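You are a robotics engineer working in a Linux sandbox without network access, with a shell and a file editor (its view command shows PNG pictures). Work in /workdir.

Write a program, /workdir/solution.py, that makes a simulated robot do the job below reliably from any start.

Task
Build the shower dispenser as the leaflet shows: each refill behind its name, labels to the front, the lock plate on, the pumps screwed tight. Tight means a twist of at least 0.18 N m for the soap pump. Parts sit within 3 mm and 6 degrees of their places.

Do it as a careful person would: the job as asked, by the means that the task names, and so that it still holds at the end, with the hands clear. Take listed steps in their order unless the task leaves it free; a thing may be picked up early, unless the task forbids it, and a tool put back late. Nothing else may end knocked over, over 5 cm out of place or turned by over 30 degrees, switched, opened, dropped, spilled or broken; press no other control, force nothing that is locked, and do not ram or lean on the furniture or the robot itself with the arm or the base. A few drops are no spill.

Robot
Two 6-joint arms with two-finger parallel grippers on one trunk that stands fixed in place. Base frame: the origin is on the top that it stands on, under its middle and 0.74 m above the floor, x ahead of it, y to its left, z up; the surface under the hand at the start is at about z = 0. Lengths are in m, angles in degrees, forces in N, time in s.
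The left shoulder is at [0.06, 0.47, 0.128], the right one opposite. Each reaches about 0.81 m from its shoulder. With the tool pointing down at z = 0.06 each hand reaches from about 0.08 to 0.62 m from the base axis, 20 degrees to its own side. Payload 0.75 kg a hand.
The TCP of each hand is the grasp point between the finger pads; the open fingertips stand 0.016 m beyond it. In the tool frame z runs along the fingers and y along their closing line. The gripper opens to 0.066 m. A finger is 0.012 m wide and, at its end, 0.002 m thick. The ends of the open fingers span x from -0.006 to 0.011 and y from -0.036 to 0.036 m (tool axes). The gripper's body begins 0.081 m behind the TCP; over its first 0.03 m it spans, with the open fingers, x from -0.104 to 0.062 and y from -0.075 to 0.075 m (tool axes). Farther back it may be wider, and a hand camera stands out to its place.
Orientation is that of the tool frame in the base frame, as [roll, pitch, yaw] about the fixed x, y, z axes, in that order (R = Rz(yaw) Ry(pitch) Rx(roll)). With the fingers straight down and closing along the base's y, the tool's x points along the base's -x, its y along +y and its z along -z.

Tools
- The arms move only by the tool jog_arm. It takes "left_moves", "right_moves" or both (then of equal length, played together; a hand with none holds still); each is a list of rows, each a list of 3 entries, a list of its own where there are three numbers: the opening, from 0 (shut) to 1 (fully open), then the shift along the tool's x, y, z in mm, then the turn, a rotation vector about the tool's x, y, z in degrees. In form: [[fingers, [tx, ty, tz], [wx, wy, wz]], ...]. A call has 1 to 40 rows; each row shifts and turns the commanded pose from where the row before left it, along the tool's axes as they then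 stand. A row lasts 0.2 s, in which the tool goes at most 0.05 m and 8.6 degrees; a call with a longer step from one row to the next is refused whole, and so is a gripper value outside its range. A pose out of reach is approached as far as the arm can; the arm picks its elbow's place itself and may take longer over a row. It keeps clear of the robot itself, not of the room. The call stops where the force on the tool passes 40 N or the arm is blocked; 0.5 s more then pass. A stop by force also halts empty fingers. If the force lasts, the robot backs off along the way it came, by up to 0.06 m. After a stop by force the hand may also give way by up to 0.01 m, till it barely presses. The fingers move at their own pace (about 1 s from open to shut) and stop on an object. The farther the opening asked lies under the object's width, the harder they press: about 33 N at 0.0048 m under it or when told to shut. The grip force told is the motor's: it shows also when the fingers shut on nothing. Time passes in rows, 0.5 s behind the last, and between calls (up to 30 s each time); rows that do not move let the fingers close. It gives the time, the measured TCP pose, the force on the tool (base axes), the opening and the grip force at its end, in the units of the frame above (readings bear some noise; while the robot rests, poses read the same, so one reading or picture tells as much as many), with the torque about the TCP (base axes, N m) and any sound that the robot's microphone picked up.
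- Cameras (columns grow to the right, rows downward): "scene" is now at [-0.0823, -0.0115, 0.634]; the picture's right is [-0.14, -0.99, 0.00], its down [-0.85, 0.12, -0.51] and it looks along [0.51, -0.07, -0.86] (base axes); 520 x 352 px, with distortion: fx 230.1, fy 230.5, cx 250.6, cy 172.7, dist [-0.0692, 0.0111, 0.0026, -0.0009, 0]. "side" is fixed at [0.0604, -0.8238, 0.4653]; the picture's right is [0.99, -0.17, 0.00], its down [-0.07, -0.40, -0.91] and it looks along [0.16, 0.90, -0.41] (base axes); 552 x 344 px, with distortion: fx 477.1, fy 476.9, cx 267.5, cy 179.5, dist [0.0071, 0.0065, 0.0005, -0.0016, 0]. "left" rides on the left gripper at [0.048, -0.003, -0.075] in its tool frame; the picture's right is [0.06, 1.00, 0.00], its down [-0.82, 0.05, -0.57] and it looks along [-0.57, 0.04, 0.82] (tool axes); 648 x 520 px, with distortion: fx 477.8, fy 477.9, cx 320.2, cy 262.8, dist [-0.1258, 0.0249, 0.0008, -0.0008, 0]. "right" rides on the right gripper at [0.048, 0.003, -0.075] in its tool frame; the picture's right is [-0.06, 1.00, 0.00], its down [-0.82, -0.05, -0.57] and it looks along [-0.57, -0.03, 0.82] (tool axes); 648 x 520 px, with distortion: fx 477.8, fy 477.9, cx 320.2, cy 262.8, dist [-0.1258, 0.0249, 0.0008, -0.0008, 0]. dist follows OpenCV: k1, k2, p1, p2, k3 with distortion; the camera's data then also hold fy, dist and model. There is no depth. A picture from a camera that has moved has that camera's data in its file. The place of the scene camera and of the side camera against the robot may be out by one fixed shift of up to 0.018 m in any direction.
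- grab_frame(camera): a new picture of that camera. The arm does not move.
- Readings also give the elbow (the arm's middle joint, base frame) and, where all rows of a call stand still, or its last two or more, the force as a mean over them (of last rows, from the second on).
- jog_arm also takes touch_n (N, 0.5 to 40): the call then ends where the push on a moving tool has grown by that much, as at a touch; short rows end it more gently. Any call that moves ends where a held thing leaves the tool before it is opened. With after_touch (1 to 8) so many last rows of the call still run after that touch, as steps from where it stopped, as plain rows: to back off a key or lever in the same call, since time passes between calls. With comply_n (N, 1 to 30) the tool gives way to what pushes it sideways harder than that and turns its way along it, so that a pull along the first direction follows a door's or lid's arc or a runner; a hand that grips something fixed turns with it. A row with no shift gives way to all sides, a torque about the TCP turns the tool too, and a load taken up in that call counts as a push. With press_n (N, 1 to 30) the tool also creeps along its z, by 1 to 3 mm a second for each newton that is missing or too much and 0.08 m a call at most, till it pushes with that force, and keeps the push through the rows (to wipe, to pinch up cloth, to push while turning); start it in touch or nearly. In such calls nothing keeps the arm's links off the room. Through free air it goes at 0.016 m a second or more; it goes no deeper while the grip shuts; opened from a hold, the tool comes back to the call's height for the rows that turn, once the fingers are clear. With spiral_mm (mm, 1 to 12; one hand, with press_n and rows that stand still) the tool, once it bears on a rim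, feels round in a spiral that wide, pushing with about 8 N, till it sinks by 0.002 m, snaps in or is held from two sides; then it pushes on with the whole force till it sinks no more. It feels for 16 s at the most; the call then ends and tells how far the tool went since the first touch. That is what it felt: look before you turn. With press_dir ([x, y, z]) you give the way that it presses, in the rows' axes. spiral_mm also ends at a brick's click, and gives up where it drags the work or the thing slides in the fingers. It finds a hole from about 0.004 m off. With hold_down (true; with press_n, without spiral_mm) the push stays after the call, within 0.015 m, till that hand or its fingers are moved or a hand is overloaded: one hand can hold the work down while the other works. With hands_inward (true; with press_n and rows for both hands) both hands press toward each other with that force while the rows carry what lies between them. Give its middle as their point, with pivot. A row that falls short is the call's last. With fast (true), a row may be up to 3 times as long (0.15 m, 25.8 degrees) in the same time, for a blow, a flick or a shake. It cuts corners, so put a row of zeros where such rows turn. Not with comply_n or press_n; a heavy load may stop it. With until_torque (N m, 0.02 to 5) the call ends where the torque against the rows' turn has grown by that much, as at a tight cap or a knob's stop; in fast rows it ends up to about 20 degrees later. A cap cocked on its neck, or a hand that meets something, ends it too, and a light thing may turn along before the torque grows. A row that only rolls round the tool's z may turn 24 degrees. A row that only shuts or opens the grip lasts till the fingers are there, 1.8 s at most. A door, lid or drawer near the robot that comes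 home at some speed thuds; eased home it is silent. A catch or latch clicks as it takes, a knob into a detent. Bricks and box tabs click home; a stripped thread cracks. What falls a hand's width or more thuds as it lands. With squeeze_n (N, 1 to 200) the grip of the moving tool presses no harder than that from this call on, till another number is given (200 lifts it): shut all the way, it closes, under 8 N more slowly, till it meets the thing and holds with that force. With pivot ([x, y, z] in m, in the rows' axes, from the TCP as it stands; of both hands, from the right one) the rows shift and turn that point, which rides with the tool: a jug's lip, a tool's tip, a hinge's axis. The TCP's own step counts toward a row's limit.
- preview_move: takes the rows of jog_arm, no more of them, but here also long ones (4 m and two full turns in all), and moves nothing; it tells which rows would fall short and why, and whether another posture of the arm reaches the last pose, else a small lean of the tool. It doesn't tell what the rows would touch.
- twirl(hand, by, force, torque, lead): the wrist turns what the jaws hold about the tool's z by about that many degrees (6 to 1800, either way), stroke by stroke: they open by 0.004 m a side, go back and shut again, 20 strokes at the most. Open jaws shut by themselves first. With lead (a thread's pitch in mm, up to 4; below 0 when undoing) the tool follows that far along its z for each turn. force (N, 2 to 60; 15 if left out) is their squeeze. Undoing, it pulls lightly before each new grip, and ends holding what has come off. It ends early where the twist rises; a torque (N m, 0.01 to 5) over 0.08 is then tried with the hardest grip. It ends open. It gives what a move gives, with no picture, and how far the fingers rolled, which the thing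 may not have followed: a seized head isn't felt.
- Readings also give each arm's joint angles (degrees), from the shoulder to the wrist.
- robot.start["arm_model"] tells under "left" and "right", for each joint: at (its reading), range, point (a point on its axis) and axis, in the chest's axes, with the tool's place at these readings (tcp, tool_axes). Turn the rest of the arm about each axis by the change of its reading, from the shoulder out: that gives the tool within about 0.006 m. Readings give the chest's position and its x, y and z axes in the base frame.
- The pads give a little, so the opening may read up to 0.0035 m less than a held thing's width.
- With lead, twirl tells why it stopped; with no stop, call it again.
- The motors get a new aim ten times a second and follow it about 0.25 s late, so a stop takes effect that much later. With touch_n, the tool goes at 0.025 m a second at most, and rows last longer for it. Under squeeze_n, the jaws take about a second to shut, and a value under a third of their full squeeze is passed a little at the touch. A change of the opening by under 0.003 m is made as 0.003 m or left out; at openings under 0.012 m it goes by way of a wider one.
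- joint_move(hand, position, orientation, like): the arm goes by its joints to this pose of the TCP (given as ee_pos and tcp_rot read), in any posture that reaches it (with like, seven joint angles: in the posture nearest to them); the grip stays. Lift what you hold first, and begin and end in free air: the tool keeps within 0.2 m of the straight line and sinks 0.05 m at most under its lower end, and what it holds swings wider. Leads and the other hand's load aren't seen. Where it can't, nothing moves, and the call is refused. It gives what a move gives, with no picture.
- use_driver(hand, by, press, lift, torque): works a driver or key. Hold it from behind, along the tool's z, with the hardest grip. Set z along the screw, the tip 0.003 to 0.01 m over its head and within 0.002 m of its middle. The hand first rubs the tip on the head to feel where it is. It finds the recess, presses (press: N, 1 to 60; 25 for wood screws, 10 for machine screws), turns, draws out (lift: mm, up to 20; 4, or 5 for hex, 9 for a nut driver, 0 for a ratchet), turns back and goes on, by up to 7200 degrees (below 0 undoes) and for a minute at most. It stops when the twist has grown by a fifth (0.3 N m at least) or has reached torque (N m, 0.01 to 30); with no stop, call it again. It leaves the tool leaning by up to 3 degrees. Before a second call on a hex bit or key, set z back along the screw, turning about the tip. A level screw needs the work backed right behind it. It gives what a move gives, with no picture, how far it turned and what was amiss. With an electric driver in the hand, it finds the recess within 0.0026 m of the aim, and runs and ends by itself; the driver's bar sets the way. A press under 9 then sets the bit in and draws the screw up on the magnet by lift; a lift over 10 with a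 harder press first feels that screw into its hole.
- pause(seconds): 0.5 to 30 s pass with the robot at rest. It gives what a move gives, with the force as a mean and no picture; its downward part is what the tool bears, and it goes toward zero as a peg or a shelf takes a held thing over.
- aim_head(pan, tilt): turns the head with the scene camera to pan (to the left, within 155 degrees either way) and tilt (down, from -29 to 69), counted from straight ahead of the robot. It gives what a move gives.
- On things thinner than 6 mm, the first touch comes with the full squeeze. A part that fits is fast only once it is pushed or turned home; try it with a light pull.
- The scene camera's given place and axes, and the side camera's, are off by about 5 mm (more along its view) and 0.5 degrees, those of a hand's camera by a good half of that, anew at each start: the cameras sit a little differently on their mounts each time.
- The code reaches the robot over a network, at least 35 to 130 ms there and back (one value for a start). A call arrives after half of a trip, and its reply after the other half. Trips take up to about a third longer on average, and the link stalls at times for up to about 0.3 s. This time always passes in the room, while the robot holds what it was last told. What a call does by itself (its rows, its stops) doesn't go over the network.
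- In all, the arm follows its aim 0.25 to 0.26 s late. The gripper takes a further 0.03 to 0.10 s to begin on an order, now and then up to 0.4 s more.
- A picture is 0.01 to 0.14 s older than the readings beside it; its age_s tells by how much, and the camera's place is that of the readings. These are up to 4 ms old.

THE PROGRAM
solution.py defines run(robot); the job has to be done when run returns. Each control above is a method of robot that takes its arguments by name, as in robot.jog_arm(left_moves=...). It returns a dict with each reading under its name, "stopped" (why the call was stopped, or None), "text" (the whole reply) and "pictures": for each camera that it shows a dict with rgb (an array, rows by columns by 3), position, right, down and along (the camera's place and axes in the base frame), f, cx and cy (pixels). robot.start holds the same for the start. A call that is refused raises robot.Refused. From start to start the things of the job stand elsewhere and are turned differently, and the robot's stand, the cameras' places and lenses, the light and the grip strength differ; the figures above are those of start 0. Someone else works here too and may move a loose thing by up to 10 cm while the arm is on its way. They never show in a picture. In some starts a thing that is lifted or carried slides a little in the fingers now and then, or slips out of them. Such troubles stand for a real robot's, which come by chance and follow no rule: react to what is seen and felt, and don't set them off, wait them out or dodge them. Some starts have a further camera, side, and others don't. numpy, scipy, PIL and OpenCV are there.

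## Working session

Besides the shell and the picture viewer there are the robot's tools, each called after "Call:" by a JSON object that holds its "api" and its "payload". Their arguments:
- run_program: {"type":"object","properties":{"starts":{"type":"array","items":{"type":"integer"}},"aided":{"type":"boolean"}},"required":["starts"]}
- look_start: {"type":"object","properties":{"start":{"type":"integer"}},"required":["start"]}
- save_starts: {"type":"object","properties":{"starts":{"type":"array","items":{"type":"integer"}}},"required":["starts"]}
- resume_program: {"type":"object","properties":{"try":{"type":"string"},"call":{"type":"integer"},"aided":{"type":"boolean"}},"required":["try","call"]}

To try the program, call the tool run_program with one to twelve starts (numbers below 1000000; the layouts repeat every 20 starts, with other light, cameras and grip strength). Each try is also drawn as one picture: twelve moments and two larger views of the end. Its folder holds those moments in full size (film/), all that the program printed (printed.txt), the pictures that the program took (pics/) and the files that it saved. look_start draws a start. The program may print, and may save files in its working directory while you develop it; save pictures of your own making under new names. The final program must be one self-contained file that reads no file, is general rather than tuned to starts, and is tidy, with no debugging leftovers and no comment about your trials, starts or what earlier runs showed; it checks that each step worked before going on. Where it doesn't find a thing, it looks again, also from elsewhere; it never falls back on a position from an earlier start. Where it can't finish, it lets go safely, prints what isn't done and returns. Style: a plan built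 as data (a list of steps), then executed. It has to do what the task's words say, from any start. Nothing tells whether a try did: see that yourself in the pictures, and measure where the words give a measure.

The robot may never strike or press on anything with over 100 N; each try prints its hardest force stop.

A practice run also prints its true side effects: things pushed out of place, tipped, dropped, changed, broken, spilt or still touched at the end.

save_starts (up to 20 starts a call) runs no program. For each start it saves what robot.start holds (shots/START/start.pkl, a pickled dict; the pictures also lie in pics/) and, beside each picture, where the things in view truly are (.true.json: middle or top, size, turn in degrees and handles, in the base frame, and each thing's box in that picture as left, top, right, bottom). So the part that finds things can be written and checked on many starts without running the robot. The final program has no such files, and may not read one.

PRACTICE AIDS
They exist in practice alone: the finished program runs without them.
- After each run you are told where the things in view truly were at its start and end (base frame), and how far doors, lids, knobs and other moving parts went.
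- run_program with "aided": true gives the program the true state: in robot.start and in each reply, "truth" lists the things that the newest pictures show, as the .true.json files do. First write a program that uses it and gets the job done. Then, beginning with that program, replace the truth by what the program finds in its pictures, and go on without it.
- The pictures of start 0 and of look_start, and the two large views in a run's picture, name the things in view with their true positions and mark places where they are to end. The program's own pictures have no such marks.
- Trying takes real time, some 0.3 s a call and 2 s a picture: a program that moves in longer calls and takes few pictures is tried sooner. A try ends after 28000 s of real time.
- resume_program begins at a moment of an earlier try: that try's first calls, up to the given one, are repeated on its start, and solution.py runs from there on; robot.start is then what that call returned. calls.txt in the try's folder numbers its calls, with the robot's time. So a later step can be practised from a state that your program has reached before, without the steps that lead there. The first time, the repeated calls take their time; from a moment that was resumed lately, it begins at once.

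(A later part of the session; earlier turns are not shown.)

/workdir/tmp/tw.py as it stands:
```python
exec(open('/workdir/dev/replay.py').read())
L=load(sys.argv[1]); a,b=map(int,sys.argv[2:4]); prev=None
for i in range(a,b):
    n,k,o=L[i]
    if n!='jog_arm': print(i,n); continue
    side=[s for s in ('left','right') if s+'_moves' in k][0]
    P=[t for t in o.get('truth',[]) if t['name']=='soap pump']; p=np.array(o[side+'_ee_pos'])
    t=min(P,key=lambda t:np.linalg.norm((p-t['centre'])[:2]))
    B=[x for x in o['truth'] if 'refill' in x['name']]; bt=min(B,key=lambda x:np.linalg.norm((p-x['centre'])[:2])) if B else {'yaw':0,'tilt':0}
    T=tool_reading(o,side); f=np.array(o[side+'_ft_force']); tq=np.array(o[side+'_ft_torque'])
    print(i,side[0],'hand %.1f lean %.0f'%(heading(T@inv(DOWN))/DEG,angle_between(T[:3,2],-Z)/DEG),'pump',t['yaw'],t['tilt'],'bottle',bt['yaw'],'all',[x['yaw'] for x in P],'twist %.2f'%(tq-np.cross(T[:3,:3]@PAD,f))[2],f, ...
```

```bash
cd /workdir && python tmp/tw.py 027_start4 626 666; python tmp/tw.py 027_start13 384 408;  python tmp/tw.py 024_start10 343 368; python tmp/tw.py 027_start16 522 550
```

```text
626 r hand 28.1 lean 3 pump -76.0 0 bottle -106.0 all [-121.0, -76.0, -120.0] twist -0.02 [ 2.8  3.6 -0.1] open 0.0492 0.0
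627 r hand 28.4 lean 4 pump -76.0 0 bottle -106.0 all [-121.0, -76.0, -120.0] twist -0.04 [-4.6 -6.  -0.9] open 0.0492 0.1
628 r hand 28.3 lean 4 pump -76.0 0 bottle -106.0 all [-121.0, -76.0, -120.0] twist -0.09 [0.9 0.3 2.9] open 0.0292 23.6
629 r hand 26.2 lean 4 pump -78.0 0 bottle -106.0 all [-121.0, -78.0, -120.0] twist 0.12 [ 0.6 -0.4  4.5] open 0.0292 23.6
630 r hand 23.8 lean 4 pump -80.0 0 bottle -106.0 all [-121.0, -80.0, -120.0] twist 0.09 [-1.5 -2.9  2.3] open 0.0292 24.3
631 r hand 21.3 lean 4 pump -83.0 0 bottle -106.0 all [-121.0, -83.0, -120.0] twist 0.13 [-3.7 -4.5  2. ] open 0.0292 24.0
632 r hand 18.8 lean 4 pump -85.0 0 bottle -106.0 all [-121.0, -85.0, -120.0] twist 0.08 [-0.3  0.5  5.5] open 0.0292 23.8
633 r hand 16.5 lean 4 pump -88.0 0 bottle -106.0 all [-121.0, -88.0, -120.0] twist 0.08 [-1.1 -1.6  3.3] open 0.0292 24.1
634 r hand 14.1 lean 4 pump -90.0 0 bottle -106.0 all [-121.0, -90.0, -120.0] twist 0.14 [ 0.7 -1.3  4.2] open 0.0292 23.6
635 r hand 11.5 lean 4 pump -93.0 0 bottle -106.0 all [-121.0, -93.0, -120.0] twist 0.17 [1.7 1.1 5. ] open 0.0292 24.1
636 r hand 9.2 lean 4 pump -95.0 0 bottle -106.0 all [-121.0, -95.0, -120.0] twist 0.15 [2.4 2.5 5.3] open 0.0292 24.2
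637 r hand 6.6 lean 4 pump -97.0 0 bottle -106.0 all [-121.0, -97.0, -120.0] twist 0.18 [-1.5 -2.7  1.4] open 0.0292 24.1
638 r hand 4.2 lean 4 pump -100.0 0 bottle -106.0 all [-121.0, -100.0, -120.0] twist 0.19 [-0.9 -2.   1.6] open 0.0292 23.5
639 r hand 2.2 lean 4 pump -102.0 0 bottle -106.0 all [-121.0, -102.0, -120.0] twist 0.25 [4.  4.9 7. ] open 0.0292 24.1
640 r hand -0.9 lean 4 pump -73.0 0 bottle -106.0 all [-121.0, -73.0, -120.0] twist 0.08 [0.2 0.6 4.1] open 0.0292 24.4
641 r hand -3.1 lean 4 pump -76.0 0 bottle -106.0 all [-121.0, -76.0, -120.0] twist 0.11 [4.9 5.1 8.7] open 0.0292 24.0
642 r hand -5.8 lean 4 pump -78.0 0 bottle -106.0 all [-121.0, -78.0, -120.0] twist 0.08 [ 2.6  1.9 -3.1] open 0.0292 24.3
643 r hand -8.3 lean 4 pump -81.0 0 bottle -106.0 all [-121.0, -81.0, -120.0] twist 0.13 [ 4.5  4.7 -1.7] open 0.0292 24.0
644 r hand -10.5 lean 4 pump -83.0 0 bottle -106.0 all [-121.0, -83.0, -120.0] twist 0.13 [ 3.9  3.1 -1.8] open 0.0292 23.6
645 r hand -12.9 lean 4 pump -85.0 0 bottle -106.0 all [-121.0, -85.0, -120.0] twist 0.12 [ 3.8  4.7 -3.5] open 0.0292 23.7
646 r hand -15.6 lean 4 pump -88.0 0 bottle -106.0 all [-121.0, -88.0, -120.0] twist 0.11 [7.4 8.  0.3] open 0.0292 23.3
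647 r hand -17.9 lean 4 pump -90.0 0 bottle -106.0 all [-121.0, -90.0, -120.0] twist 0.10 [ 6.4  7.6 -0.4] open 0.0292 24.5
648 r hand -18.0 lean 4 pump -90.0 0 bottle -106.0 all [-121.0, -90.0, -120.0] twist 0.12 [6.6 7.9 1.4] open 0.0492 0.1
649 r hand -18.4 lean 4 pump -90.0 0 bottle -106.0 all [-121.0, -90.0, -120.0] twist 0.06 [-5.7 -8.2 -4.2] open 0.0492 0.0
650 grab_frame
651 r hand 13.2 lean 3 pump -90.0 0 bottle -106.0 all [-121.0, -90.0, -120.0] twist -0.09 [-1.  -0.8  0.3] open 0.0492 0.2
652 grab_frame
653 r hand 13.7 lean 4 pump -90.0 0 bottle -106.0 all [-121.0, -90.0, -120.0] twist 0.07 [1.  0.5 2.7] open 0.0492 0.1
654 r hand 13.4 lean 4 pump -90.0 0 bottle -106.0 all [-121.0, -90.0, -120.0] twist 0.09 [-6.  -8.  -1.7] open 0.0492 0.0
655 r hand 13.3 lean 3 pump -90.0 0 bottle -106.0 all [-121.0, -90.0, -120.0] twist 0.06 [-2.3 -3.1  0.7] open 0.0292 24.4
656 r hand 10.6 lean 3 pump -93.0 0 bottle -106.0 all [-121.0, -93.0, -120.0] twist 0.09 [-5.1 -6.8 -0.7] open 0.0292 24.1
657 r hand 8.5 lean 4 pump -95.0 0 bottle -106.0 all [-121.0, -95.0, -120.0] twist 0.15 [-6.2 -9.1  1. ] open 0.0292 24.1
658 r hand 6.7 lean 4 pump -97.0 0 bottle -106.0 all [-121.0, -97.0, -120.0] twist 0.17 [ 0.  -0.8  2.4] open 0.0292 24.1
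659 r hand 4.1 lean 4 pump -100.0 0 bottle -106.0 all [-121.0, -100.0, -120.0] twist 0.20 [-0.3 -1.3  2.6] open 0.0292 24.4
660 r hand 1.8 lean 4 pump -102.0 0 bottle -106.0 all [-121.0, -102.0, -120.0] twist 0.26 [5.2 6.  7.5] open 0.0292 24.0
661 r hand -0.3 lean 3 pump -104.0 0 bottle -106.0 all [-121.0, -104.0, -120.0] twist 0.41 [5.3 7.  8.2] open 0.0292 24.1
662 r hand -2.1 lean 4 pump -104.0 0 bottle -106.0 all [-121.0, -104.0, -120.0] twist 0.48 [3.1 4.1 5.9] open 0.0292 23.9
663 r hand -2.8 lean 4 pump -104.0 0 bottle -106.0 all [-121.0, -104.0, -120.0] twist 0.05 [1.8 2.5 2.8] open 0.0492 0.0
664 r hand -3.2 lean 4 pump -104.0 0 bottle -106.0 all [-121.0, -104.0, -120.0] twist 0.02 [-5.8 -7.4 -3.7] open 0.0492 0.1
665 grab_frame
384 l hand -161.5 lean 10 pump 110.0 0 bottle 80.0 all [110.0, -36.0, -36.0] twist 0.01 [-8.3 12.1 -3.8] open 0.0487 0.1
385 l hand -161.5 lean 10 pump 110.0 0 bottle 80.0 all [110.0, -36.0, -36.0] twist -0.01 [-10.4  13.   -0.3] open 0.0297 33.0
386 l hand -163.9 lean 10 pump 107.0 0 bottle 80.0 all [107.0, -36.0, -36.0] twist 0.20 [  6.9 -11.9   5.5] open 0.0297 33.2
387 l hand -166.1 lean 10 pump 105.0 0 bottle 81.0 all [105.0, -36.0, -36.0] twist 0.18 [ 5.6 -8.4  3.3] open 0.0297 33.1
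388 l hand -168.5 lean 10 pump 103.0 0 bottle 81.0 all [103.0, -36.0, -36.0] twist 0.20 [  7.7 -12.9   4.8] open 0.0297 33.0
389 l hand -171.1 lean 10 pump 100.0 0 bottle 80.0 all [100.0, -36.0, -36.0] twist 0.14 [  6.8 -12.3   5.3] open 0.0297 33.2
390 l hand -173.7 lean 10 pump 98.0 0 bottle 81.0 all [98.0, -36.0, -36.0] twist 0.21 [  7.5 -12.8   5.9] open 0.0297 33.1
391 l hand -175.7 lean 10 pump 96.0 0 bottle 81.0 all [96.0, -36.0, -36.0] twist 0.16 [  7.3 -12.5   5.7] open 0.0297 32.9
392 l hand -178.3 lean 10 pump 93.0 0 bottle 80.0 all [93.0, -36.0, -36.0] twist 0.17 [  7.2 -12.2   5. ] open 0.0297 33.4
393 l hand 179.3 lean 10 pump 90.0 0 bottle 80.0 all [90.0, -36.0, -36.0] twist 0.20 [  6.8 -11.8   4.3] open 0.0297 33.1
394 l hand 177.2 lean 10 pump 88.0 0 bottle 81.0 all [88.0, -36.0, -36.0] twist 0.16 [  6.7 -10.9   5.7] open 0.0297 33.1
395 l hand 174.9 lean 10 pump 86.0 0 bottle 81.0 all [86.0, -36.0, -36.0] twist 0.25 [  6.8 -11.6   4.2] open 0.0297 33.0
396 l hand 172.4 lean 10 pump 111.0 0 bottle 80.0 all [111.0, -36.0, -36.0] twist 0.16 [  6.1 -10.3   5.3] open 0.0297 33.1
397 l hand 169.8 lean 11 pump 108.0 0 bottle 80.0 all [108.0, -36.0, -36.0] twist 0.16 [ 4.8 -9.1  2.3] open 0.0297 32.8
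398 l hand 167.1 lean 10 pump 105.0 0 bottle 80.0 all [105.0, -36.0, -36.0] twist 0.11 [ 5.3 -7.7  1.7] open 0.0297 32.9
399 l hand 164.6 lean 11 pump 103.0 0 bottle 80.0 all [103.0, -36.0, -36.0] twist 0.08 [ 0.7 -1.4  0.2] open 0.0297 32.5
400 l hand 162.5 lean 11 pump 101.0 0 bottle 80.0 all [101.0, -36.0, -36.0] twist 0.17 [ 4.4 -7.1  1. ] open 0.0297 32.7
401 l hand 159.8 lean 11 pump 98.0 0 bottle 80.0 all [98.0, -36.0, -36.0] twist 0.17 [  8.3 -12.4   4.3] open 0.0297 32.4
402 l hand 157.8 lean 11 pump 96.0 0 bottle 80.0 all [96.0, -36.0, -36.0] twist 0.15 [ 3.1 -5.3  1.2] open 0.0297 33.7
403 l hand 155.0 lean 11 pump 93.0 0 bottle 80.0 all [93.0, -36.0, -36.0] twist 0.13 [ 6.4 -9.3  3.4] open 0.0297 32.9
404 l hand 152.6 lean 11 pump 90.0 0 bottle 80.0 all [90.0, -36.0, -36.0] twist 0.16 [  6.8 -10.9   4.6] open 0.0297 32.6
405 l hand 152.5 lean 11 pump 90.0 0 bottle 80.0 all [90.0, -36.0, -36.0] twist 0.10 [ 1.9 -3.3  0.2] open 0.0487 0.1
406 l hand 152.6 lean 11 pump 90.0 0 bottle 80.0 all [90.0, -36.0, -36.0] twist 0.06 [-5.8  9.9 -4.4] open 0.0487 0.0
407 grab_frame
343 l hand 24.2 lean 3 pump -80.0 0 bottle -111.0 all [-80.0, 29.0, 29.0] twist -0.08 [ 7.  -9.2  1.5] open 0.0489 0.0
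344 l hand 24.1 lean 3 pump -80.0 0 bottle -111.0 all [-80.0, 29.0, 29.0] twist -0.05 [ 2.1 -3.2  2.7] open 0.0489 0.0
345 l hand 24.1 lean 2 pump -80.0 0 bottle -111.0 all [-80.0, 29.0, 29.0] twist -0.03 [-0.7  2.8  1.6] open 0.0294 20.6
346 l hand 21.7 lean 2 pump -83.0 0 bottle -111.0 all [-83.0, 29.0, 29.0] twist 0.14 [-1.1  1.   0.5] open 0.0294 21.0
347 l hand 19.4 lean 3 pump -85.0 1 bottle -111.0 all [-85.0, 29.0, 29.0] twist 0.11 [ 0.  -0.6  1. ] open 0.0294 21.3
348 l hand 17.2 lean 2 pump -87.0 1 bottle -111.0 all [-87.0, 29.0, 29.0] twist 0.15 [-2.6  3.2 -0.2] open 0.0294 20.4
349 l hand 14.4 lean 3 pump -90.0 1 bottle -111.0 all [-90.0, 29.0, 29.0] twist 0.15 [-1.6  2.   1.1] open 0.0294 20.9
350 l hand 12.0 lean 3 pump -92.0 0 bottle -111.0 all [-92.0, 29.0, 29.0] twist 0.11 [-3.1  4.5 -1.8] open 0.0294 20.6
351 l hand 10.0 lean 3 pump -94.0 0 bottle -111.0 all [-94.0, 29.0, 29.0] twist 0.13 [ 0.5 -1.1  2.1] open 0.0294 20.6
352 l hand 7.6 lean 3 pump -97.0 0 bottle -111.0 all [-97.0, 29.0, 29.0] twist 0.12 [-2.4  3.2  0.1] open 0.0294 20.8
353 l hand 4.9 lean 3 pump -99.0 0 bottle -111.0 all [-99.0, 29.0, 29.0] twist 0.10 [-0.1 -1.6  2.4] open 0.0294 20.7
354 l hand 2.5 lean 3 pump -102.0 0 bottle -111.0 all [-102.0, 29.0, 29.0] twist 0.14 [-0.6 -2.1  2.7] open 0.0294 21.5
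355 l hand -0.3 lean 3 pump -105.0 0 bottle -111.0 all [-105.0, 29.0, 29.0] twist 0.08 [-4.5  4.3 -2. ] open 0.0294 21.2
356 l hand -2.4 lean 3 pump -107.0 0 bottle -111.0 all [-107.0, 29.0, 29.0] twist 0.22 [-4.4  5.6 -0.2] open 0.0294 20.7
357 l hand -4.6 lean 3 pump -109.0 0 bottle -111.0 all [-109.0, 29.0, 29.0] twist 0.41 [-4.6  7.  -0.1] open 0.0294 21.2
358 l hand -7.2 lean 3 pump -80.0 0 bottle -111.0 all [-80.0, 29.0, 29.0] twist 0.11 [0.8 0.4 2.4] open 0.0294 21.8
359 l hand -9.9 lean 3 pump -83.0 0 bottle -111.0 all [-83.0, 29.0, 29.0] twist 0.11 [-3.6  5.2 -0.4] open 0.0294 21.0
360 l hand -12.1 lean 3 pump -85.0 0 bottle -111.0 all [-85.0, 29.0, 29.0] twist 0.11 [ 1.2 -1.3  2.9] open 0.0294 21.5
361 l hand -15.0 lean 3 pump -88.0 0 bottle -111.0 all [-88.0, 29.0, 29.0] twist 0.10 [-1.8  1.6 -1.1] open 0.0294 20.7
362 l hand -17.3 lean 3 pump -90.0 0 bottle -111.0 all [-90.0, 29.0, 29.0] twist 0.13 [-1.3  2.1  0.1] open 0.0294 20.4
363 l hand -19.7 lean 3 pump -93.0 0 bottle -111.0 all [-93.0, 29.0, 29.0] twist 0.12 [-1.8  1.7 -0.4] open 0.0294 20.8
364 l hand -22.0 lean 3 pump -95.0 0 bottle -111.0 all [-95.0, 29.0, 29.0] twist 0.10 [-5.1  7.  -0.2] open 0.0294 21.2
365 l hand -22.0 lean 3 pump -95.0 0 bottle -111.0 all [-95.0, 29.0, 29.0] twist 0.05 [-1.   1.9  0.3] open 0.0483 0.1
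366 l hand -22.0 lean 3 pump -95.0 0 bottle -111.0 all [-95.0, 29.0, 29.0] twist 0.09 [-7.6 10.  -4.6] open 0.0483 0.1
367 grab_frame
522 r hand -152.7 lean 9 pump 104.0 0 bottle 93.0 all [93.0, 95.0, 104.0] twist 0.02 [ -6.5 -13.   -6. ] open 0.0488 0.1
523 grab_frame
524 r hand -152.0 lean 1 pump 104.0 0 bottle 93.0 all [93.0, 95.0, 104.0] twist -0.07 [ -6.8 -13.4  -3.9] open 0.0488 0.1
525 r hand -152.0 lean 1 pump 104.0 0 bottle 93.0 all [93.0, 95.0, 104.0] twist -0.06 [ -5.9 -14.2  -3.8] open 0.0488 0.0
526 r hand -151.9 lean 1 pump 104.0 0 bottle 93.0 all [93.0, 95.0, 104.0] twist -0.02 [ 7.4 13.9  2.2] open 0.0488 0.1
527 r hand -151.9 lean 0 pump 104.0 0 bottle 93.0 all [93.0, 95.0, 104.0] twist -0.05 [ 8.7 16.8  3.2] open 0.0488 0.0
528 r hand -151.9 lean 2 pump 104.0 0 bottle 93.0 all [93.0, 95.0, 104.0] twist -0.05 [ -6.7 -14.7  -4.4] open 0.0488 0.1
529 r hand -151.8 lean 1 pump 104.0 0 bottle 93.0 all [93.0, 95.0, 104.0] twist -0.10 [ 8.2 16.7  3. ] open 0.0488 0.1
530 r hand -151.9 lean 2 pump 104.0 0 bottle 93.0 all [93.0, 95.0, 104.0] twist 0.07 [-0.6 -1.9 -2.2] open 0.0488 0.1
531 r hand -152.0 lean 2 pump 105.0 0 bottle 93.0 all [93.0, 95.0, 105.0] twist -0.04 [-2.8 -7.6 -0.4] open 0.0297 20.7
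532 r hand -154.5 lean 2 pump 102.0 0 bottle 93.0 all [93.0, 95.0, 102.0] twist 0.12 [ 0.2 -2.4  0.2] open 0.0297 20.7
533 r hand -156.9 lean 2 pump 100.0 0 bottle 93.0 all [93.0, 95.0, 100.0] twist 0.07 [ -5.7 -13.9  -0.3] open 0.0297 20.6
534 r hand -159.1 lean 2 pump 98.0 0 bottle 93.0 all [93.0, 95.0, 98.0] twist 0.22 [0.7 1.8 4.4] open 0.0297 20.9
535 r hand -161.1 lean 2 pump 97.0 0 bottle 93.0 all [93.0, 95.0, 97.0] twist 0.22 [4.1 7.3 8. ] open 0.0297 20.9
536 r hand -163.6 lean 2 pump 96.0 0 bottle 93.0 all [93.0, 95.0, 96.0] twist 0.33 [ 0.  -2.9  0.6] open 0.0297 21.2
537 r hand -166.0 lean 2 pump 96.0 0 bottle 93.0 all [92.0, 95.0, 96.0] twist 0.36 [2.8 2.4 2.7] open 0.0297 21.0
538 r hand -168.4 lean 3 pump 95.0 0 bottle 93.0 all [93.0, 95.0, 95.0] twist 0.40 [ 0.2 -4.9  0. ] open 0.0297 21.3
539 r hand -171.0 lean 3 pump 95.0 0 bottle 93.0 all [92.0, 95.0, 95.0] twist 0.35 [4.2 5.9 6.9] open 0.0297 20.9
540 r hand -173.3 lean 2 pump 95.0 0 bottle 93.0 all [93.0, 95.0, 95.0] twist 0.30 [ -6.3 -15.3   0.6] open 0.0297 20.8
541 r hand -176.1 lean 3 pump 95.0 0 bottle 93.0 all [93.0, 95.0, 95.0] twist 0.20 [ 0.3 -2.4  1.2] open 0.0294 21.1
542 r hand -178.5 lean 3 pump 95.0 0 bottle 93.0 all [93.0, 95.0, 95.0] twist 0.26 [ 0.  -3.7  0.2] open 0.029 21.1
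543 r hand 179.3 lean 3 pump 95.0 0 bottle 93.0 all [93.0, 95.0, 95.0] twist 0.25 [ 1.  -3.2  0.1] open 0.029 21.5
544 r hand 179.1 lean 2 pump 95.0 0 bottle 93.0 all [93.0, 95.0, 95.0] twist 0.05 [ 0.1 -0.2 -0.1] open 0.0488 0.0
545 r hand 179.1 lean 10 pump 95.0 0 bottle 93.0 all [93.0, 95.0, 95.0] twist 0.04 [ 6.5 13.   3.1] open 0.0488 0.0
546 grab_frame
547 r hand 179.1 lean 10 pump 95.0 0 bottle 93.0 all [93.0, 95.0, 95.0] twist 0.01 [5.4 9.8 1.7] open 0.066 0.1
548 r hand 162.2 lean 5 pump 93.0 0 bottle 92.0 all [93.0, 95.0, 95.0] twist -0.06 [6.  8.  2.7] open 0.066 0.0
549 grab_frame
```

```bash
cd /workdir && wc -l src/* && cat src/i_hands.py
```

```text
   158 src/a_base.py
   295 src/b_shapes.py
   272 src/c_vision.py
   212 src/d_world.py
   182 src/e_room.py
   260 src/f_plan.py
   172 src/g_arm.py
   299 src/h_eyes.py
   268 src/i_hands.py
   194 src/j_job.py
  2312 total
# ---------------------------------------------------------------- handling

THREAD_TURN, THREAD_PITCH = 728, 0.003
RUN_IN, OVERRUN = 28, 18
START_PRESS = 0.003
MOST_PUSH = 15
TIGHT_TWIST, FIRM_TWIST = 0.18, 0.3
NUDGES = ((0, 0, 0), (0, 0, 0), (1.5, 0, 0), (-1.5, 0, 0), (0, 1.5, 0.5), (0, -1.5, -0.5))
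VAGUE = {"bottle": 0.8 * MM, "plate": 0.8 * MM, "pump": 2 * MM}


@dataclass
class Thread:
    """How a pump's spout pointed when it was set on, how far it has been screwed since and how far it goes."""
    set_at: float
    turn: float = 0
    end: float = THREAD_TURN
    stalled: bool = False
    tight: bool = False


class Hands:
    """Takes things, sets them into their places and screws the pumps on."""

    def __init__(self, room, arms, eyes):
        self.room, self.arms, self.eyes = room, arms, eyes
        self.threads, self.seen_tight, self.misfits, self.relayed = {}, set(), [], False

    def close_on(self, arm, thing, goal, second_look):
        """Brings the open fingers round a thing, to the pose that goal gives, and shuts them."""
        arm.width = width_at(thing, inv(thing.pose()) @ goal())
        arm.set_grip(arm.width + SPARE)
        planned = goal()
        arm.travel(backed(arm, planned))
        self.eyes.look(arm, thing)
        if apart(planned, goal())[1] > 20 * DEG:
            raise Trouble(f"the {thing.name} is turned otherwise than it seemed")
        if second_look:
            self.eyes.glance()
            arm.straight(backed(arm, goal(), 0.025))
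            arm.settle(backed(arm, goal(), 0.025), tries=2)
            self.eyes.look(arm, thing)
        else:
            arm.settle(backed(arm, goal()), tolerance=3 * MM, tries=2)
        arm.straight(goal())
        arm.settle(goal())
        arm.set_grip(0)
        if not arm.gripping():
            thing.lose()
            raise Trouble(f"the fingers didn't close on the {thing.name}")

    @staticmethod
    def jostle(place):
        """What has been pressed on may have slid a little."""
        if place.parent:
            place.parent.root().loosen(spread(1.5, 1.5, 0, 0, 0, 0.5))

    def let_go(self, arm, thing, place):
        arm.set_grip(arm.width + SPARE)
        thing.put(place)
        self.jostle(place)
        arm.straight(backed(arm, arm.pose()))
        self.eyes.look(arm, thing)

    def pick(self, arm, thing, grasp):
        self.close_on(arm, thing, lambda: thing.pose() @ grasp, second_look=True)
        self.room.note_rest()
        clear = thing.pose()[2, 3] + max(thing.place.depth + HOVER, 0.03)
        along_pads = log(inv(arm.pose()) @ thing.pose() @ grasp) * (1, 0, 1, 0, 1, 0)
        thing.put(Place(arm.tool, exp(along_pads) @ inv(grasp), IN_GRIP[thing.kind]))
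        arm.doubts = 0
        arm.joints.loosen(np.full(6, 0.1 * DEG))
        for _ in range(3):
            if thing.pose()[2, 3] < clear - 0.008:
                arm.straight(raised(arm.pose(), clear - thing.pose()[2, 3]))
                self.eyes.look(arm, thing)

    @staticmethod
    def lower(arm, thing, target, depth):
        """Lowers a held thing toward its target, steering it, till it sinks no more."""
        seat, foot = target @ inv(thing.local), thing.local[:3, 3]
        height, trim, stuck = -arm.miss(seat, foot)[2], np.zeros(3), 0
        while stuck < (1 if height < 0.003 or arm.wrench()[0][2] > MOST_PUSH else 4) and height > -0.006:
            free = height > depth + 0.006
            step = 0.004 if height > depth - 0.006 else 0.015 if 0.025 < height < depth - 0.015 else 0.008
            arm.straight(pose(trim) @ raised(seat, height - step - 0.002 * stuck), step=0.004, free=free)
            miss = arm.miss(seat, foot)
            if not free:
                trim = np.clip(trim + 0.6 * miss * (1, 1, 0), -0.004, 0.004)
            stuck = stuck + 1 if height + miss[2] < 0.001 else 0
            height = -miss[2]

    def set_down(self, arm, thing, place):
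        """Sets a thing into its place; where the fingertips reach below it, it slides the last bit by itself."""
        subjects = [thing] + [place.parent] * (place.parent is not None)

        def hover():
            return place.hover() @ inv(thing.local)

        arm.travel(hover())
        thing.loosen(IN_GRIP[thing.kind] / 3)
        self.eyes.look(arm, *subjects)
        self.eyes.glance()
        for tries, (x, y, turn) in enumerate(NUDGES):
            if joint_room(arm, [hover(), place.pose() @ inv(thing.local)], JOINT_STOPS) < 0:
                break
            if place.parent and (tries or self.room.vagueness(place, thing) > VAGUE[thing.kind]):
                self.eyes.peek(arm, place.parent.root())
                arm.travel(hover())
            arm.settle(hover(), thing.local[:3, 3])
            self.eyes.look(arm, *subjects)
            short = max(0.002 - (inv(thing.local) @ FINGERTIP)[2], 0) if place.parent else 0
            self.lower(arm, thing, place.pose() @ exp(spread(x, y, short / MM, 0, 0, turn)), place.depth - short)
            thing.loosen(IN_GRIP[thing.kind] / 3)
            self.eyes.look(arm, *subjects)
            if not place.parent or -0.006 < thing.pose()[2, 3] - place.pose()[2, 3] < max(0.005, short + 0.003):
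                return self.let_go(arm, thing, place)
            arm.straight(hover())
            self.jostle(place)
        self.misfits.append(thing)
        raise Trouble(f"the {thing.name} doesn't go in")

    def best_move(self, thing, places):
        """The move that brings a thing to one of the places, or nearer to that."""
        stuck = self.misfits.count(thing) >= 2
        direct = None if stuck else plan_move(self.arms, thing, places)
        if direct and (direct[0] < 3 or thing.held() or self.relayed):
            return direct
        stops = self.room.stops(thing)
        relay = plan_move(self.arms, thing, places, stops)
        if relay and not (direct and direct[0] < relay[0] + 0.7):
            return relay
        return direct or plan_move(self.arms, thing, places + stops[:48], self.room.beds(thing))

    def bring(self, things, places):
        """Brings the handiest of the things to one of the places, or to a stop on the way."""
        for arm in self.arms:
            if arm.load():
                if arm.load() not in things or arm.doubts > 1:
                    return self.put_aside()
                things = [arm.load()]
        moves = [(*move, thing) for thing in things if thing.place and not self.room.pinned(thing)
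                 for move in [self.best_move(thing, places)] if move]
        if not moves:
            self.put_aside()
            for thing in things:
                if thing.place and not thing.parent:
                    thing.lose()
            raise Trouble("no grasp leads there")
        _, arm, grasp, place, thing = cheapest(moves)[0]
        if not arm.load():
            self.pick(arm, thing, grasp)
        self.set_down(arm, thing, place)
        self.misfits, self.relayed = [], place not in places

    def shed(self, arm, thing):
        """Lowers a thing as it hangs onto a free spot till it touches, and lets it go."""
        attitude = pose(R=thing.pose()[:3, :3]) @ pose(-thing.shape.centre())
        attitude = raised(attitude, -apply(attitude, thing.shape.corners())[..., 2].min())
        move = plan_move([arm], thing, [], self.room.spots(thing, attitude))
        if move is None:
            raise Trouble(f"the {thing.name} can't be set down")
        arm.travel(raised(move[3].pose(), 0.05) @ inv(thing.local))
        self.lower(arm, thing, move[3].pose(), 0.04)
        arm.open_wide()
        thing.lose()
        arm.straight(backed(arm, arm.pose()))

    def put_aside(self):
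        """Sets down whatever is held, upright if that can be done."""
        for arm in self.arms:
            thing = arm.load()
            sure = thing and arm.doubts < 2 and self.misfits.count(thing) < 3
            move = sure and plan_move([arm], thing, [], self.room.stops(thing))
            if move:
                self.set_down(arm, thing, move[3])
            elif thing:
                self.shed(arm, thing)

    def screwed(self, bottle):
        """The degrees by which the pump on a bottle has been turned since it was set on."""
        spout = heading(self.room.pump_on(bottle).local)
        thread = self.threads.setdefault(bottle, Thread(spout))
        return thread.turn + wrap(thread.set_at - spout - thread.turn * DEG) / DEG

    @staticmethod
    def twist(arm):
        """The torque against a clockwise turn about the pads."""
        force, torque = arm.wrench()
        return (torque - np.cross(arm.pose()[:3, :3] @ PAD, force))[2]

    @staticmethod
    def helix(start, turn, step):
        """The degrees and the tool's pose at each step of a clockwise stroke."""
        return [(angle, raised(about(apply(start, PAD), -Z * angle * DEG) @ start, -THREAD_PITCH * angle / 360))
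                for angle in np.linspace(0, turn, int(turn / step) + 2)[1:]]

    def tighten(self, arm, turn, least):
        """Turns in small steps, past the least degrees only till the twist is firm.

        Gives by how much the twist has varied and whether it has become firm.
        """
        angles, poses = zip(*self.helix(arm.joints.pose(), turn, 2.5))
        twists = []
        for angle, aim in zip(angles, arm.aims_for(map(arm.joints.angles_for, poses))):
            arm.jog([aim] * 2)
            twists.append(self.twist(arm))
            if angle > least and twists[-1] - min(np.median(twists[:5]), 0.2) > FIRM_TWIST:
                return max(np.ptp(twists), FIRM_TWIST), True
        return np.ptp(twists), False

    def screw(self, bottle):
        """One stroke on a bottle's pump: a long one, or near the thread's end a slow one that tightens."""
        pump, before = self.room.pump_on(bottle), self.screwed(bottle)
        thread, left = self.threads[bottle], self.threads[bottle].end - before
        last = left < RUN_IN + 15 or thread.stalled
        ahead = 0 if thread.stalled else left if left > -8 else 70
        wanted = max(ahead + OVERRUN, 25) if last else left - RUN_IN
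        stroke = plan_stroke(self.arms, pump, wanted, OVERRUN + 10 if last else 0)
        if stroke is None:
            raise Trouble("the pump can't be reached")
        arm, grasp, turn = stroke
        self.seen_tight.clear()
        self.close_on(arm, pump, lambda: upright_at(pump) @ grasp, second_look=False)
        start, rise, firm = arm.joints.pose(), 0, False
        if last:
            rise, firm = self.tighten(arm, turn, 15 if thread.stalled else left - 5)
        else:
            pressed = raised(start, -START_PRESS if before < 30 else 0)
            arm.go([pressed] + [T for _, T in self.helix(pressed, turn, STROKE_STEP)], free=False, until_torque=0.3)
        rolled = (15 - heading(arm.joints.pose() @ inv(start)) / DEG) % 360 - 15
        followed = np.clip(ahead, rolled - OVERRUN, rolled) if last else rolled
        thread.turn = before + followed
        sunk = min(thread.turn, THREAD_TURN) / 360 * THREAD_PITCH
        local = pose((LOOSE_PUMP - sunk) * Z) @ turned(Z * (heading(pump.local) - followed * DEG))
        self.let_go(arm, pump, Place(bottle, local, spread(1, 1, 2, 1.5, 1.5, 10), pump.place.depth))
        gained = self.screwed(bottle) - before
        thread.stalled = firm or gained < min(20, turn / 2)
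        thread.tight = (firm and abs(gained - left) < 8) or (rise > TIGHT_TWIST and rolled - gained > 7)
        if thread.tight:
            thread.end = before + gained

    def review(self, bottle):
        """Looks whether the spout of a tight pump still points as it did."""
        pump, thread = self.room.pump_on(bottle), self.threads[bottle]
        arm = self.eyes.go_and_see(self.arms, [apply(pump.pose(), SPOUT.centre())])
        if arm is None:
            raise Trouble("the pump can't be looked at")
        pump.loosen(spread(0, 0, 0, 0, 0, 60))
        self.eyes.look(arm, pump)
        if self.room.doubt(pump, bottle)[5, 5] < (3 * DEG) ** 2:
            thread.tight = thread.stalled = abs(self.screwed(bottle) - thread.end) < 6
            if thread.tight:
                self.seen_tight.add(bottle)

    def recover(self):
        """Gets both hands clear after a mishap."""
        for arm in self.arms:
            if not arm.parked:
                if arm.load():
                    arm.straight(overhead(arm.side, arm.pose(), arm.pose()[2, 3] + 0.03))
                else:
                    if arm.grip == 0 and arm.opening > 0.004:
                        arm.set_grip(arm.opening + SPARE)
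                    arm.straight(backed(arm, arm.pose(), 0.04))
                arm.park()
```

```bash
cd /workdir && cat src/j_job.py && cat dev/build.py && cat dev/spy.py && cat tmp/tw.py tmp/yawscan.py
```

```text
# ---------------------------------------------------------------- the plan

MOST_ACTIONS, MOST_TROUBLES, MOST_ROUNDS = 36, 8, 3


@dataclass
class Step:
    """A step is taken again and again until its check holds."""
    name: str
    action: object
    check: object
    arguments: tuple = ()


class Job:
    """The actions and checks of which the plan is made."""

    def __init__(self, robot):
        self.room = Room()
        self.arms = [Arm(robot, self.room, side) for side in SHOULDER]
        self.arms[0].other, self.arms[1].other = reversed(self.arms)
        self.eyes = Eyes(robot, self.room, self.arms)
        self.hands = Hands(self.room, self.arms, self.eyes)
        self.reviewed = set()

    def see_fingers(self, arm):
        arm.open_wide()
        self.eyes.see_fingers(arm)
        if not self.fingers_seen(arm):
            self.eyes.inspect(arm, self.room.holder)

    def fingers_seen(self, arm):
        return arm in self.eyes.mounted

    def look_over(self, arm, thing, _count):
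        self.eyes.inspect(arm, thing)

    def looked_over(self, arm, thing, count):
        return self.eyes.close_looks[arm].count(thing) >= count

    def read_names(self):
        signs = self.eyes.signs
        unread = [(turn, x) for turn, names in signs.items() for x in (0, -PITCH, PITCH)
                  if x not in names and len(set(names.values())) == len(names)]
        if not unread:
            signs.update((turn, {}) for turn in list(signs))
        if not any(self.eyes.inspect_field(self.room.holder, pose(x * MM * X) @ turned(Z * turn), SIGN)
                   for turn, x in unread):
            raise Trouble("the names can't be read")

    def names_read(self):
        """A blank side reads alike all along; on the front, two names tell the third."""
        for turn, names in self.eyes.signs.items():
            if self.room.front is None and len(set(names.values())) == len(names) >= 2:
                rest_x = [x for x in POCKETS if x not in names]
                self.room.front = turn
                self.room.pocket_of = dict.fromkeys(REFILLS, sum(rest_x)) | {name: x for x, name in names.items()}
        return self.room.front is not None

    def read_label(self, bottle):
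        faces = [face for face in range(4) if face not in self.room.ink[bottle]]
        if not faces:
            self.room.ink[bottle].clear()
        elif not any(self.eyes.inspect_field(bottle, turned(Z * face * np.pi / 2), LABEL) for face in faces):
            self.hands.bring([bottle], self.room.stops(bottle)[8:40])

    def label_read(self, bottle):
        return bottle.place is not None and self.room.label_turn(bottle) is not None

    def fit_refill(self, bottle):
        if not self.label_read(bottle):
            return self.read_label(bottle)
        self.hands.bring([bottle], [self.room.own_pocket(bottle)])

    def refill_fitted(self, bottle):
        return self.label_read(bottle) and sits_in(bottle, self.room.own_pocket(bottle))

    def review_label(self, bottle):
        if not self.refill_fitted(bottle):
            return self.fit_refill(bottle)
        face = round((self.room.front - heading(bottle.local)) / (np.pi / 2)) % 4
        if np.median(self.room.ink[bottle].get(face, [0])) < INKED:
            self.eyes.inspect_field(bottle, turned(Z * face * np.pi / 2), LABEL)
        self.reviewed.add(bottle)

    def label_reviewed(self, bottle):
        return bottle in self.reviewed and self.refill_fitted(bottle)

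    def fit_plate(self):
        self.hands.bring([self.room.plate], [self.room.plate_seat(turn) for turn in (0, np.pi)])

    def plate_fitted(self):
        return any(sits_in(self.room.plate, self.room.plate_seat(turn)) for turn in (0, np.pi))

    def set_pump(self, bottle):
        """Sets a pump on, if possible so that its spout will point to the front when it is tight."""
        room = self.room
        loose = [pump for pump in room.pumps if pump.parent not in room.bottles]
        self.hands.threads.pop(bottle, None)
        self.hands.bring(loose, [room.neck(bottle, (THREAD_TURN + turn) * DEG, cost=5 * bool(turn))
                                 for turn in range(0, 360, 60)])

    def pump_set(self, bottle):
        return self.room.pump_on(bottle) is not None

    def screw_pump(self, bottle):
        (self.hands.screw if self.pump_set(bottle) else self.set_pump)(bottle)

    def pump_tight(self, bottle):
        return self.pump_set(bottle) and bottle in self.hands.threads and self.hands.threads[bottle].tight

    def review_pumps(self):
        """The work on one pump may jolt another loose."""
        for bottle in self.room.bottles:
            if not self.pump_tight(bottle):
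                return self.screw_pump(bottle)
        self.hands.review(next(bottle for bottle in self.room.bottles if bottle not in self.hands.seen_tight))

    def pumps_reviewed(self):
        return all(self.pump_tight(bottle) and bottle in self.hands.seen_tight for bottle in self.room.bottles)

    def park(self):
        self.hands.put_aside()
        for arm in self.arms:
            arm.park()

    def parked(self):
        return all(arm.parked and not arm.load() for arm in self.arms)

    def survey_plan(self):
        room, (left, right) = self.room, self.arms
        return [
            Step("see the right fingers", self.see_fingers, self.fingers_seen, (right,)),
            Step("see the left fingers", self.see_fingers, self.fingers_seen, (left,)),
            Step("look over the pumps", self.look_over, self.looked_over, (right, room.stand, 2)),
            Step("look over the holder", self.look_over, self.looked_over, (right, room.holder, 2)),
            Step("look over the holder", self.look_over, self.looked_over, (left, room.holder, 2)),
            Step("read the names", self.read_names, self.names_read),
            *(Step(f"find the {bottle.name} label", self.read_label, self.label_read, (bottle,))
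              for bottle in room.bottles),
        ]

    def assembly_plan(self):
        """The leaflet's steps; of like parts, the one that has to be reached over the others goes first."""
        room = self.room
        bottles = sorted(room.bottles, key=lambda bottle: room.pocket(room.pocket_of[bottle.name], 0).pose()[1, 3])
        steps = [Step(f"put the {bottle.name} behind its name", self.fit_refill, self.refill_fitted, (bottle,))
                 for bottle in bottles]
        steps += [Step(f"see the {bottle.name} label in front", self.review_label, self.label_reviewed, (bottle,))
                  for bottle in bottles]
        steps += [Step("put the lock plate on", self.fit_plate, self.plate_fitted)]
        for bottle in reversed(bottles):
            steps += [Step(f"set a pump on the {bottle.name}", self.set_pump, self.pump_set, (bottle,)),
                      Step(f"screw the {bottle.name} pump tight", self.screw_pump, self.pump_tight, (bottle,))]
        return steps + [Step("see that the pumps have stayed tight", self.review_pumps, self.pumps_reviewed)]

    def take(self, step):
        """Takes a step till it is done; False if it can't be."""
        troubles = 0
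        for _ in range(MOST_ACTIONS):
            try:
                self.eyes.locate()
                if step.check(*step.arguments):
                    return True
                step.action(*step.arguments)
            except Trouble as trouble:
                print(f"{step.name}: {trouble}")
                with contextlib.suppress(Trouble):
                    self.hands.recover()
                troubles += 1
                if troubles == MOST_TROUBLES:
                    break
        return step.check(*step.arguments)


def sits_in(thing, place):
    distance, angle = apart(thing.pose(), place.pose())
    return thing.parent is place.parent and distance < 4 * MM and angle < 5 * DEG


def run(robot):
    job = Job(robot)
    for _ in range(MOST_ROUNDS):
        plan = job.survey_plan()
        if all(map(job.take, plan)):
            plan = job.assembly_plan()
            all(map(job.take, plan))
        finish = Step("clear the hands", job.park, job.parked)
        job.take(finish)
        undone = [step.name for step in plan + [finish] if not step.check(*step.arguments)]
        if not undone:
            break
        job.eyes.begin_anew()
    print("Not done: " + "; ".join(undone) if undone else "The dispenser is built.")
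import sys,glob
def source(extra=()):
    return ''.join(open(f).read() for f in sorted(glob.glob('/workdir/src/[a-z]_*.py'))).rstrip()+'\n'+''.join('\n\n'+open(f).read() for f in extra)
if __name__=='__main__':
    open('/workdir/dev/lib.py','w').write(source())
    if len(sys.argv)>1: open('/workdir/solution.py','w').write(source([f'/workdir/dev/{n}.py' for n in sys.argv[1:] if n!='final']))
import builtins
_F=open('spy.txt','w')
def print(*a,**k): builtins.print(*a,file=_F,flush=True)
NAMES={'holder':'dispenser holder','plate':'lock plate','pump':'soap pump','stand':'pump stand'}
def _err(th):
    n=NAMES.get(th.kind,th.name+' refill'); ts=[t for t in (_R.truth or []) if t['name']==n]
    if not ts: return ''
    c=apply(th.pose(),OFF[n]); t=min(ts,key=lambda t:np.linalg.norm(c-t['centre'])); per=90 if th.kind=='bottle' else 360 if th.kind=='pump' else 180
    return '{%.1f %.1f %.1f %.1f t%.0f/%d}'%(*((c-t['centre'])/MM),(heading(th.pose())/DEG-t['yaw']+per/2)%per-per/2,angle_between(th.pose()[:3,2],Z)/DEG,t['tilt'])
def _n(): return '#%d'%(len(_R.log)-1)
def spy(cls,name,after=None,before=None):
    f=getattr(cls,name); static=isinstance(cls.__dict__[name],staticmethod)
    def g(*a,**k):
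        if before: before(*a,**k)
        o=f(*a,**k)
        if after: after(o,*a,**k)
        return o
    setattr(cls,name,staticmethod(g) if static else g)
def _track(o,s,view,doubted=()):
    print(_n(),'  see',' '.join('%s%s %.2f%s'%('*'*(t in doubted),t.name[:5],v,_err(t) if t in doubted else '') for t,v in o.items()))
    cv2.imwrite('v%03d.jpg'%(len(_R.log)-1),draw(view,s.room,1))
spy(Eyes,'track',_track)
spy(Eyes,'detect',lambda o,s,v,t,c=False:print(_n(),'  detect',t.name+'+'*c,'%.2f'%o[0],o[1] and (o[1].parent and o[1].parent.name,apply(v.camera.pose()@o[2]['pose'],t.shape.centre())/MM,'askew'*(o[1].sigma is ASKEW),round(angle_between((v.camera.pose()@o[2]['pose'])[:3,2],Z)/DEG))))
spy(Hands,'shed',None,lambda s,a,t:print(_n(),'SHED',t.name))
spy(Job,'take',lambda o,s,st:o or print('FAILED',st.name),lambda s,st:print(_n(),'t=%.0f cpu=%.0f'%(max(o.get('time_s',0) for _,_,o in _R.log[-9:]),time.process_time()),'STEP',st.name))
spy(Job,'assembly_plan',None,lambda s:print(' signs',s.eyes.signs,'ink',{b.name:{f:np.round(v,2).tolist() for f,v in i.items()} for b,i in s.room.ink.items()},'offsets',[a.joints.offsets/DEG for a in s.arms]))
spy(Hands,'pick',lambda o,s,a,t,g:print(_n(),'  picked',a.opening,'in hand',md(log(g@t.local))),lambda s,a,t,g:print(_n(),' pick',t.name,a.side,'tilt %.0f'%(angle_between(g[:3,2],-Z)/DEG)))
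spy(Hands,'set_down',lambda o,s,a,t,p:print(_n(),'  set',md(log(inv(p.pose())@t.pose()))),lambda s,a,t,p:print(_n(),' set_down',t.name,'on',p.parent and p.parent.name,p.pose()[:3,3]/MM))
spy(Hands,'lower',lambda o,a,t,T,d:print(_n(),'  lowered',md(log(inv(T)@t.pose())),a.reply[a.side+'_ft_force']),lambda a,t,T,d:print(_n(),'  lower from',md(log(inv(T)@t.pose()))))
_lk=Eyes.look
def _look(s,arm,*sub):
    th=arm.load(); a=th and th.local
    o=_lk(s,arm,*sub)
    if th and (np.linalg.norm(apply(inv(th.local),PAD)-apply(inv(a),PAD))>.0025 or apart(a,th.local)[1]>4*DEG): print(_n(),'SLID',th.name,(apply(inv(th.local),PAD)-apply(inv(a),PAD))/MM,'%.0f'%(apart(a,th.local)[1]/DEG))
    return o
Eyes.look=_look
spy(Eyes,'peek',None,lambda s,a,b:print(_n(),'  peek'))
spy(World,'vagueness',lambda o,*a:print(_n(),'  vague %.2f'%(o/MM)))
spy(Hands,'twist',lambda o,a:_TW.append(round(float(o),2)))
_TW=[]
def _screw(o,s,b):
    print(_n(),'  stroke',[a.side for a in s.arms if not a.parked],'now %.0f'%s.screwed(b),'guess %.0f'%s.threads[b].turn,'z %.1f'%(s.room.pump_on(b).local[2,3]/MM),'tight',s.threads[b].tight,_TW); _TW.clear()
spy(Hands,'screw',_screw)
spy(Hands,'review',lambda o,s,b:print(_n(),'  REVIEW',b.name[:4],'%.1f sd %.1f'%(s.screwed(b)-s.threads[b].end,s.room.doubt(s.room.pump_on(b),b)[5,5]**.5/DEG),s.threads[b].tight))
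_run=run
def run(robot):
    global _R
    _R=Logged(robot)
    try: _run(_R)
    except Exception: traceback.print_exc(file=_F); builtins.print('CRASH')
    finally:
        _R.save(False); print('END calls',len(_R.log),'cpu %.0f'%time.process_time()); _F.close(); builtins.print(*open('spy.txt').read().split('\n')[-3:])
exec(open('/workdir/dev/replay.py').read())
L=load(sys.argv[1]); a,b=map(int,sys.argv[2:4]); prev=None
for i in range(a,b):
    n,k,o=L[i]
    if n!='jog_arm': print(i,n); continue
    side=[s for s in ('left','right') if s+'_moves' in k][0]
    P=[t for t in o.get('truth',[]) if t['name']=='soap pump']; p=np.array(o[side+'_ee_pos'])
    t=min(P,key=lambda t:np.linalg.norm((p-t['centre'])[:2]))
    B=[x for x in o['truth'] if 'refill' in x['name']]; bt=min(B,key=lambda x:np.linalg.norm((p-x['centre'])[:2])) if B else {'yaw':0,'tilt':0}
    T=tool_reading(o,side); f=np.array(o[side+'_ft_force']); tq=np.array(o[side+'_ft_torque'])
    print(i,side[0],'hand %.1f lean %.0f'%(heading(T@inv(DOWN))/DEG,angle_between(T[:3,2],-Z)/DEG),'pump',t['yaw'],t['tilt'],'bottle',bt['yaw'],'all',[x['yaw'] for x in P],'twist %.2f'%(tq-np.cross(T[:3,:3]@PAD,f))[2],f,'open',o[side+'_opening'],o[side+'_finger_force'])
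exec(open('/workdir/dev/replay.py').read())
# changes of a screwed pump's yaw while no hand is on it
for d in sorted(glob.glob('/workdir/runs/0'+sys.argv[1]+'*_start*')):
    try: L=pickle.load(open(d+'/log.pkl','rb'))
    except Exception: continue
    last={}; out=[]; hands={}
    for i,(n,k,o) in enumerate(L):
        for s in ('left','right'):
            if s+'_ee_pos' in o: hands[s]=np.array(o[s+'_ee_pos'])
        T=o.get('truth',[]); H=[t for t in T if t['name']=='dispenser holder']
        if H: h=H[0]
        for t in T:
            if t['name']=='soap pump' and 0.1<t['centre'][2]<0.112 and t['tilt']<4:
                c=np.array(t['centre']); x=(rot(-Z*h['yaw']*DEG)@(c-h['centre']))
                if abs(x[1])>.02: continue
                key=round(x[0]/.08); near=min(np.linalg.norm((p-c)[:2])+max(p[2]-.17,0) for p in hands.values())
                if key in last:
                    y,j,nr=last[key]; dy=(t['yaw']-y+180)%360-180
                    if abs(dy)>2.5 and near>.04 and nr>.04: out.append('#%d-%d p%d %+.0f near %.0f'%(j,i,key,dy,near/MM))
                last[key]=(t['yaw'],i,near)
    print(d.split('/')[-1],len(L),out)
```

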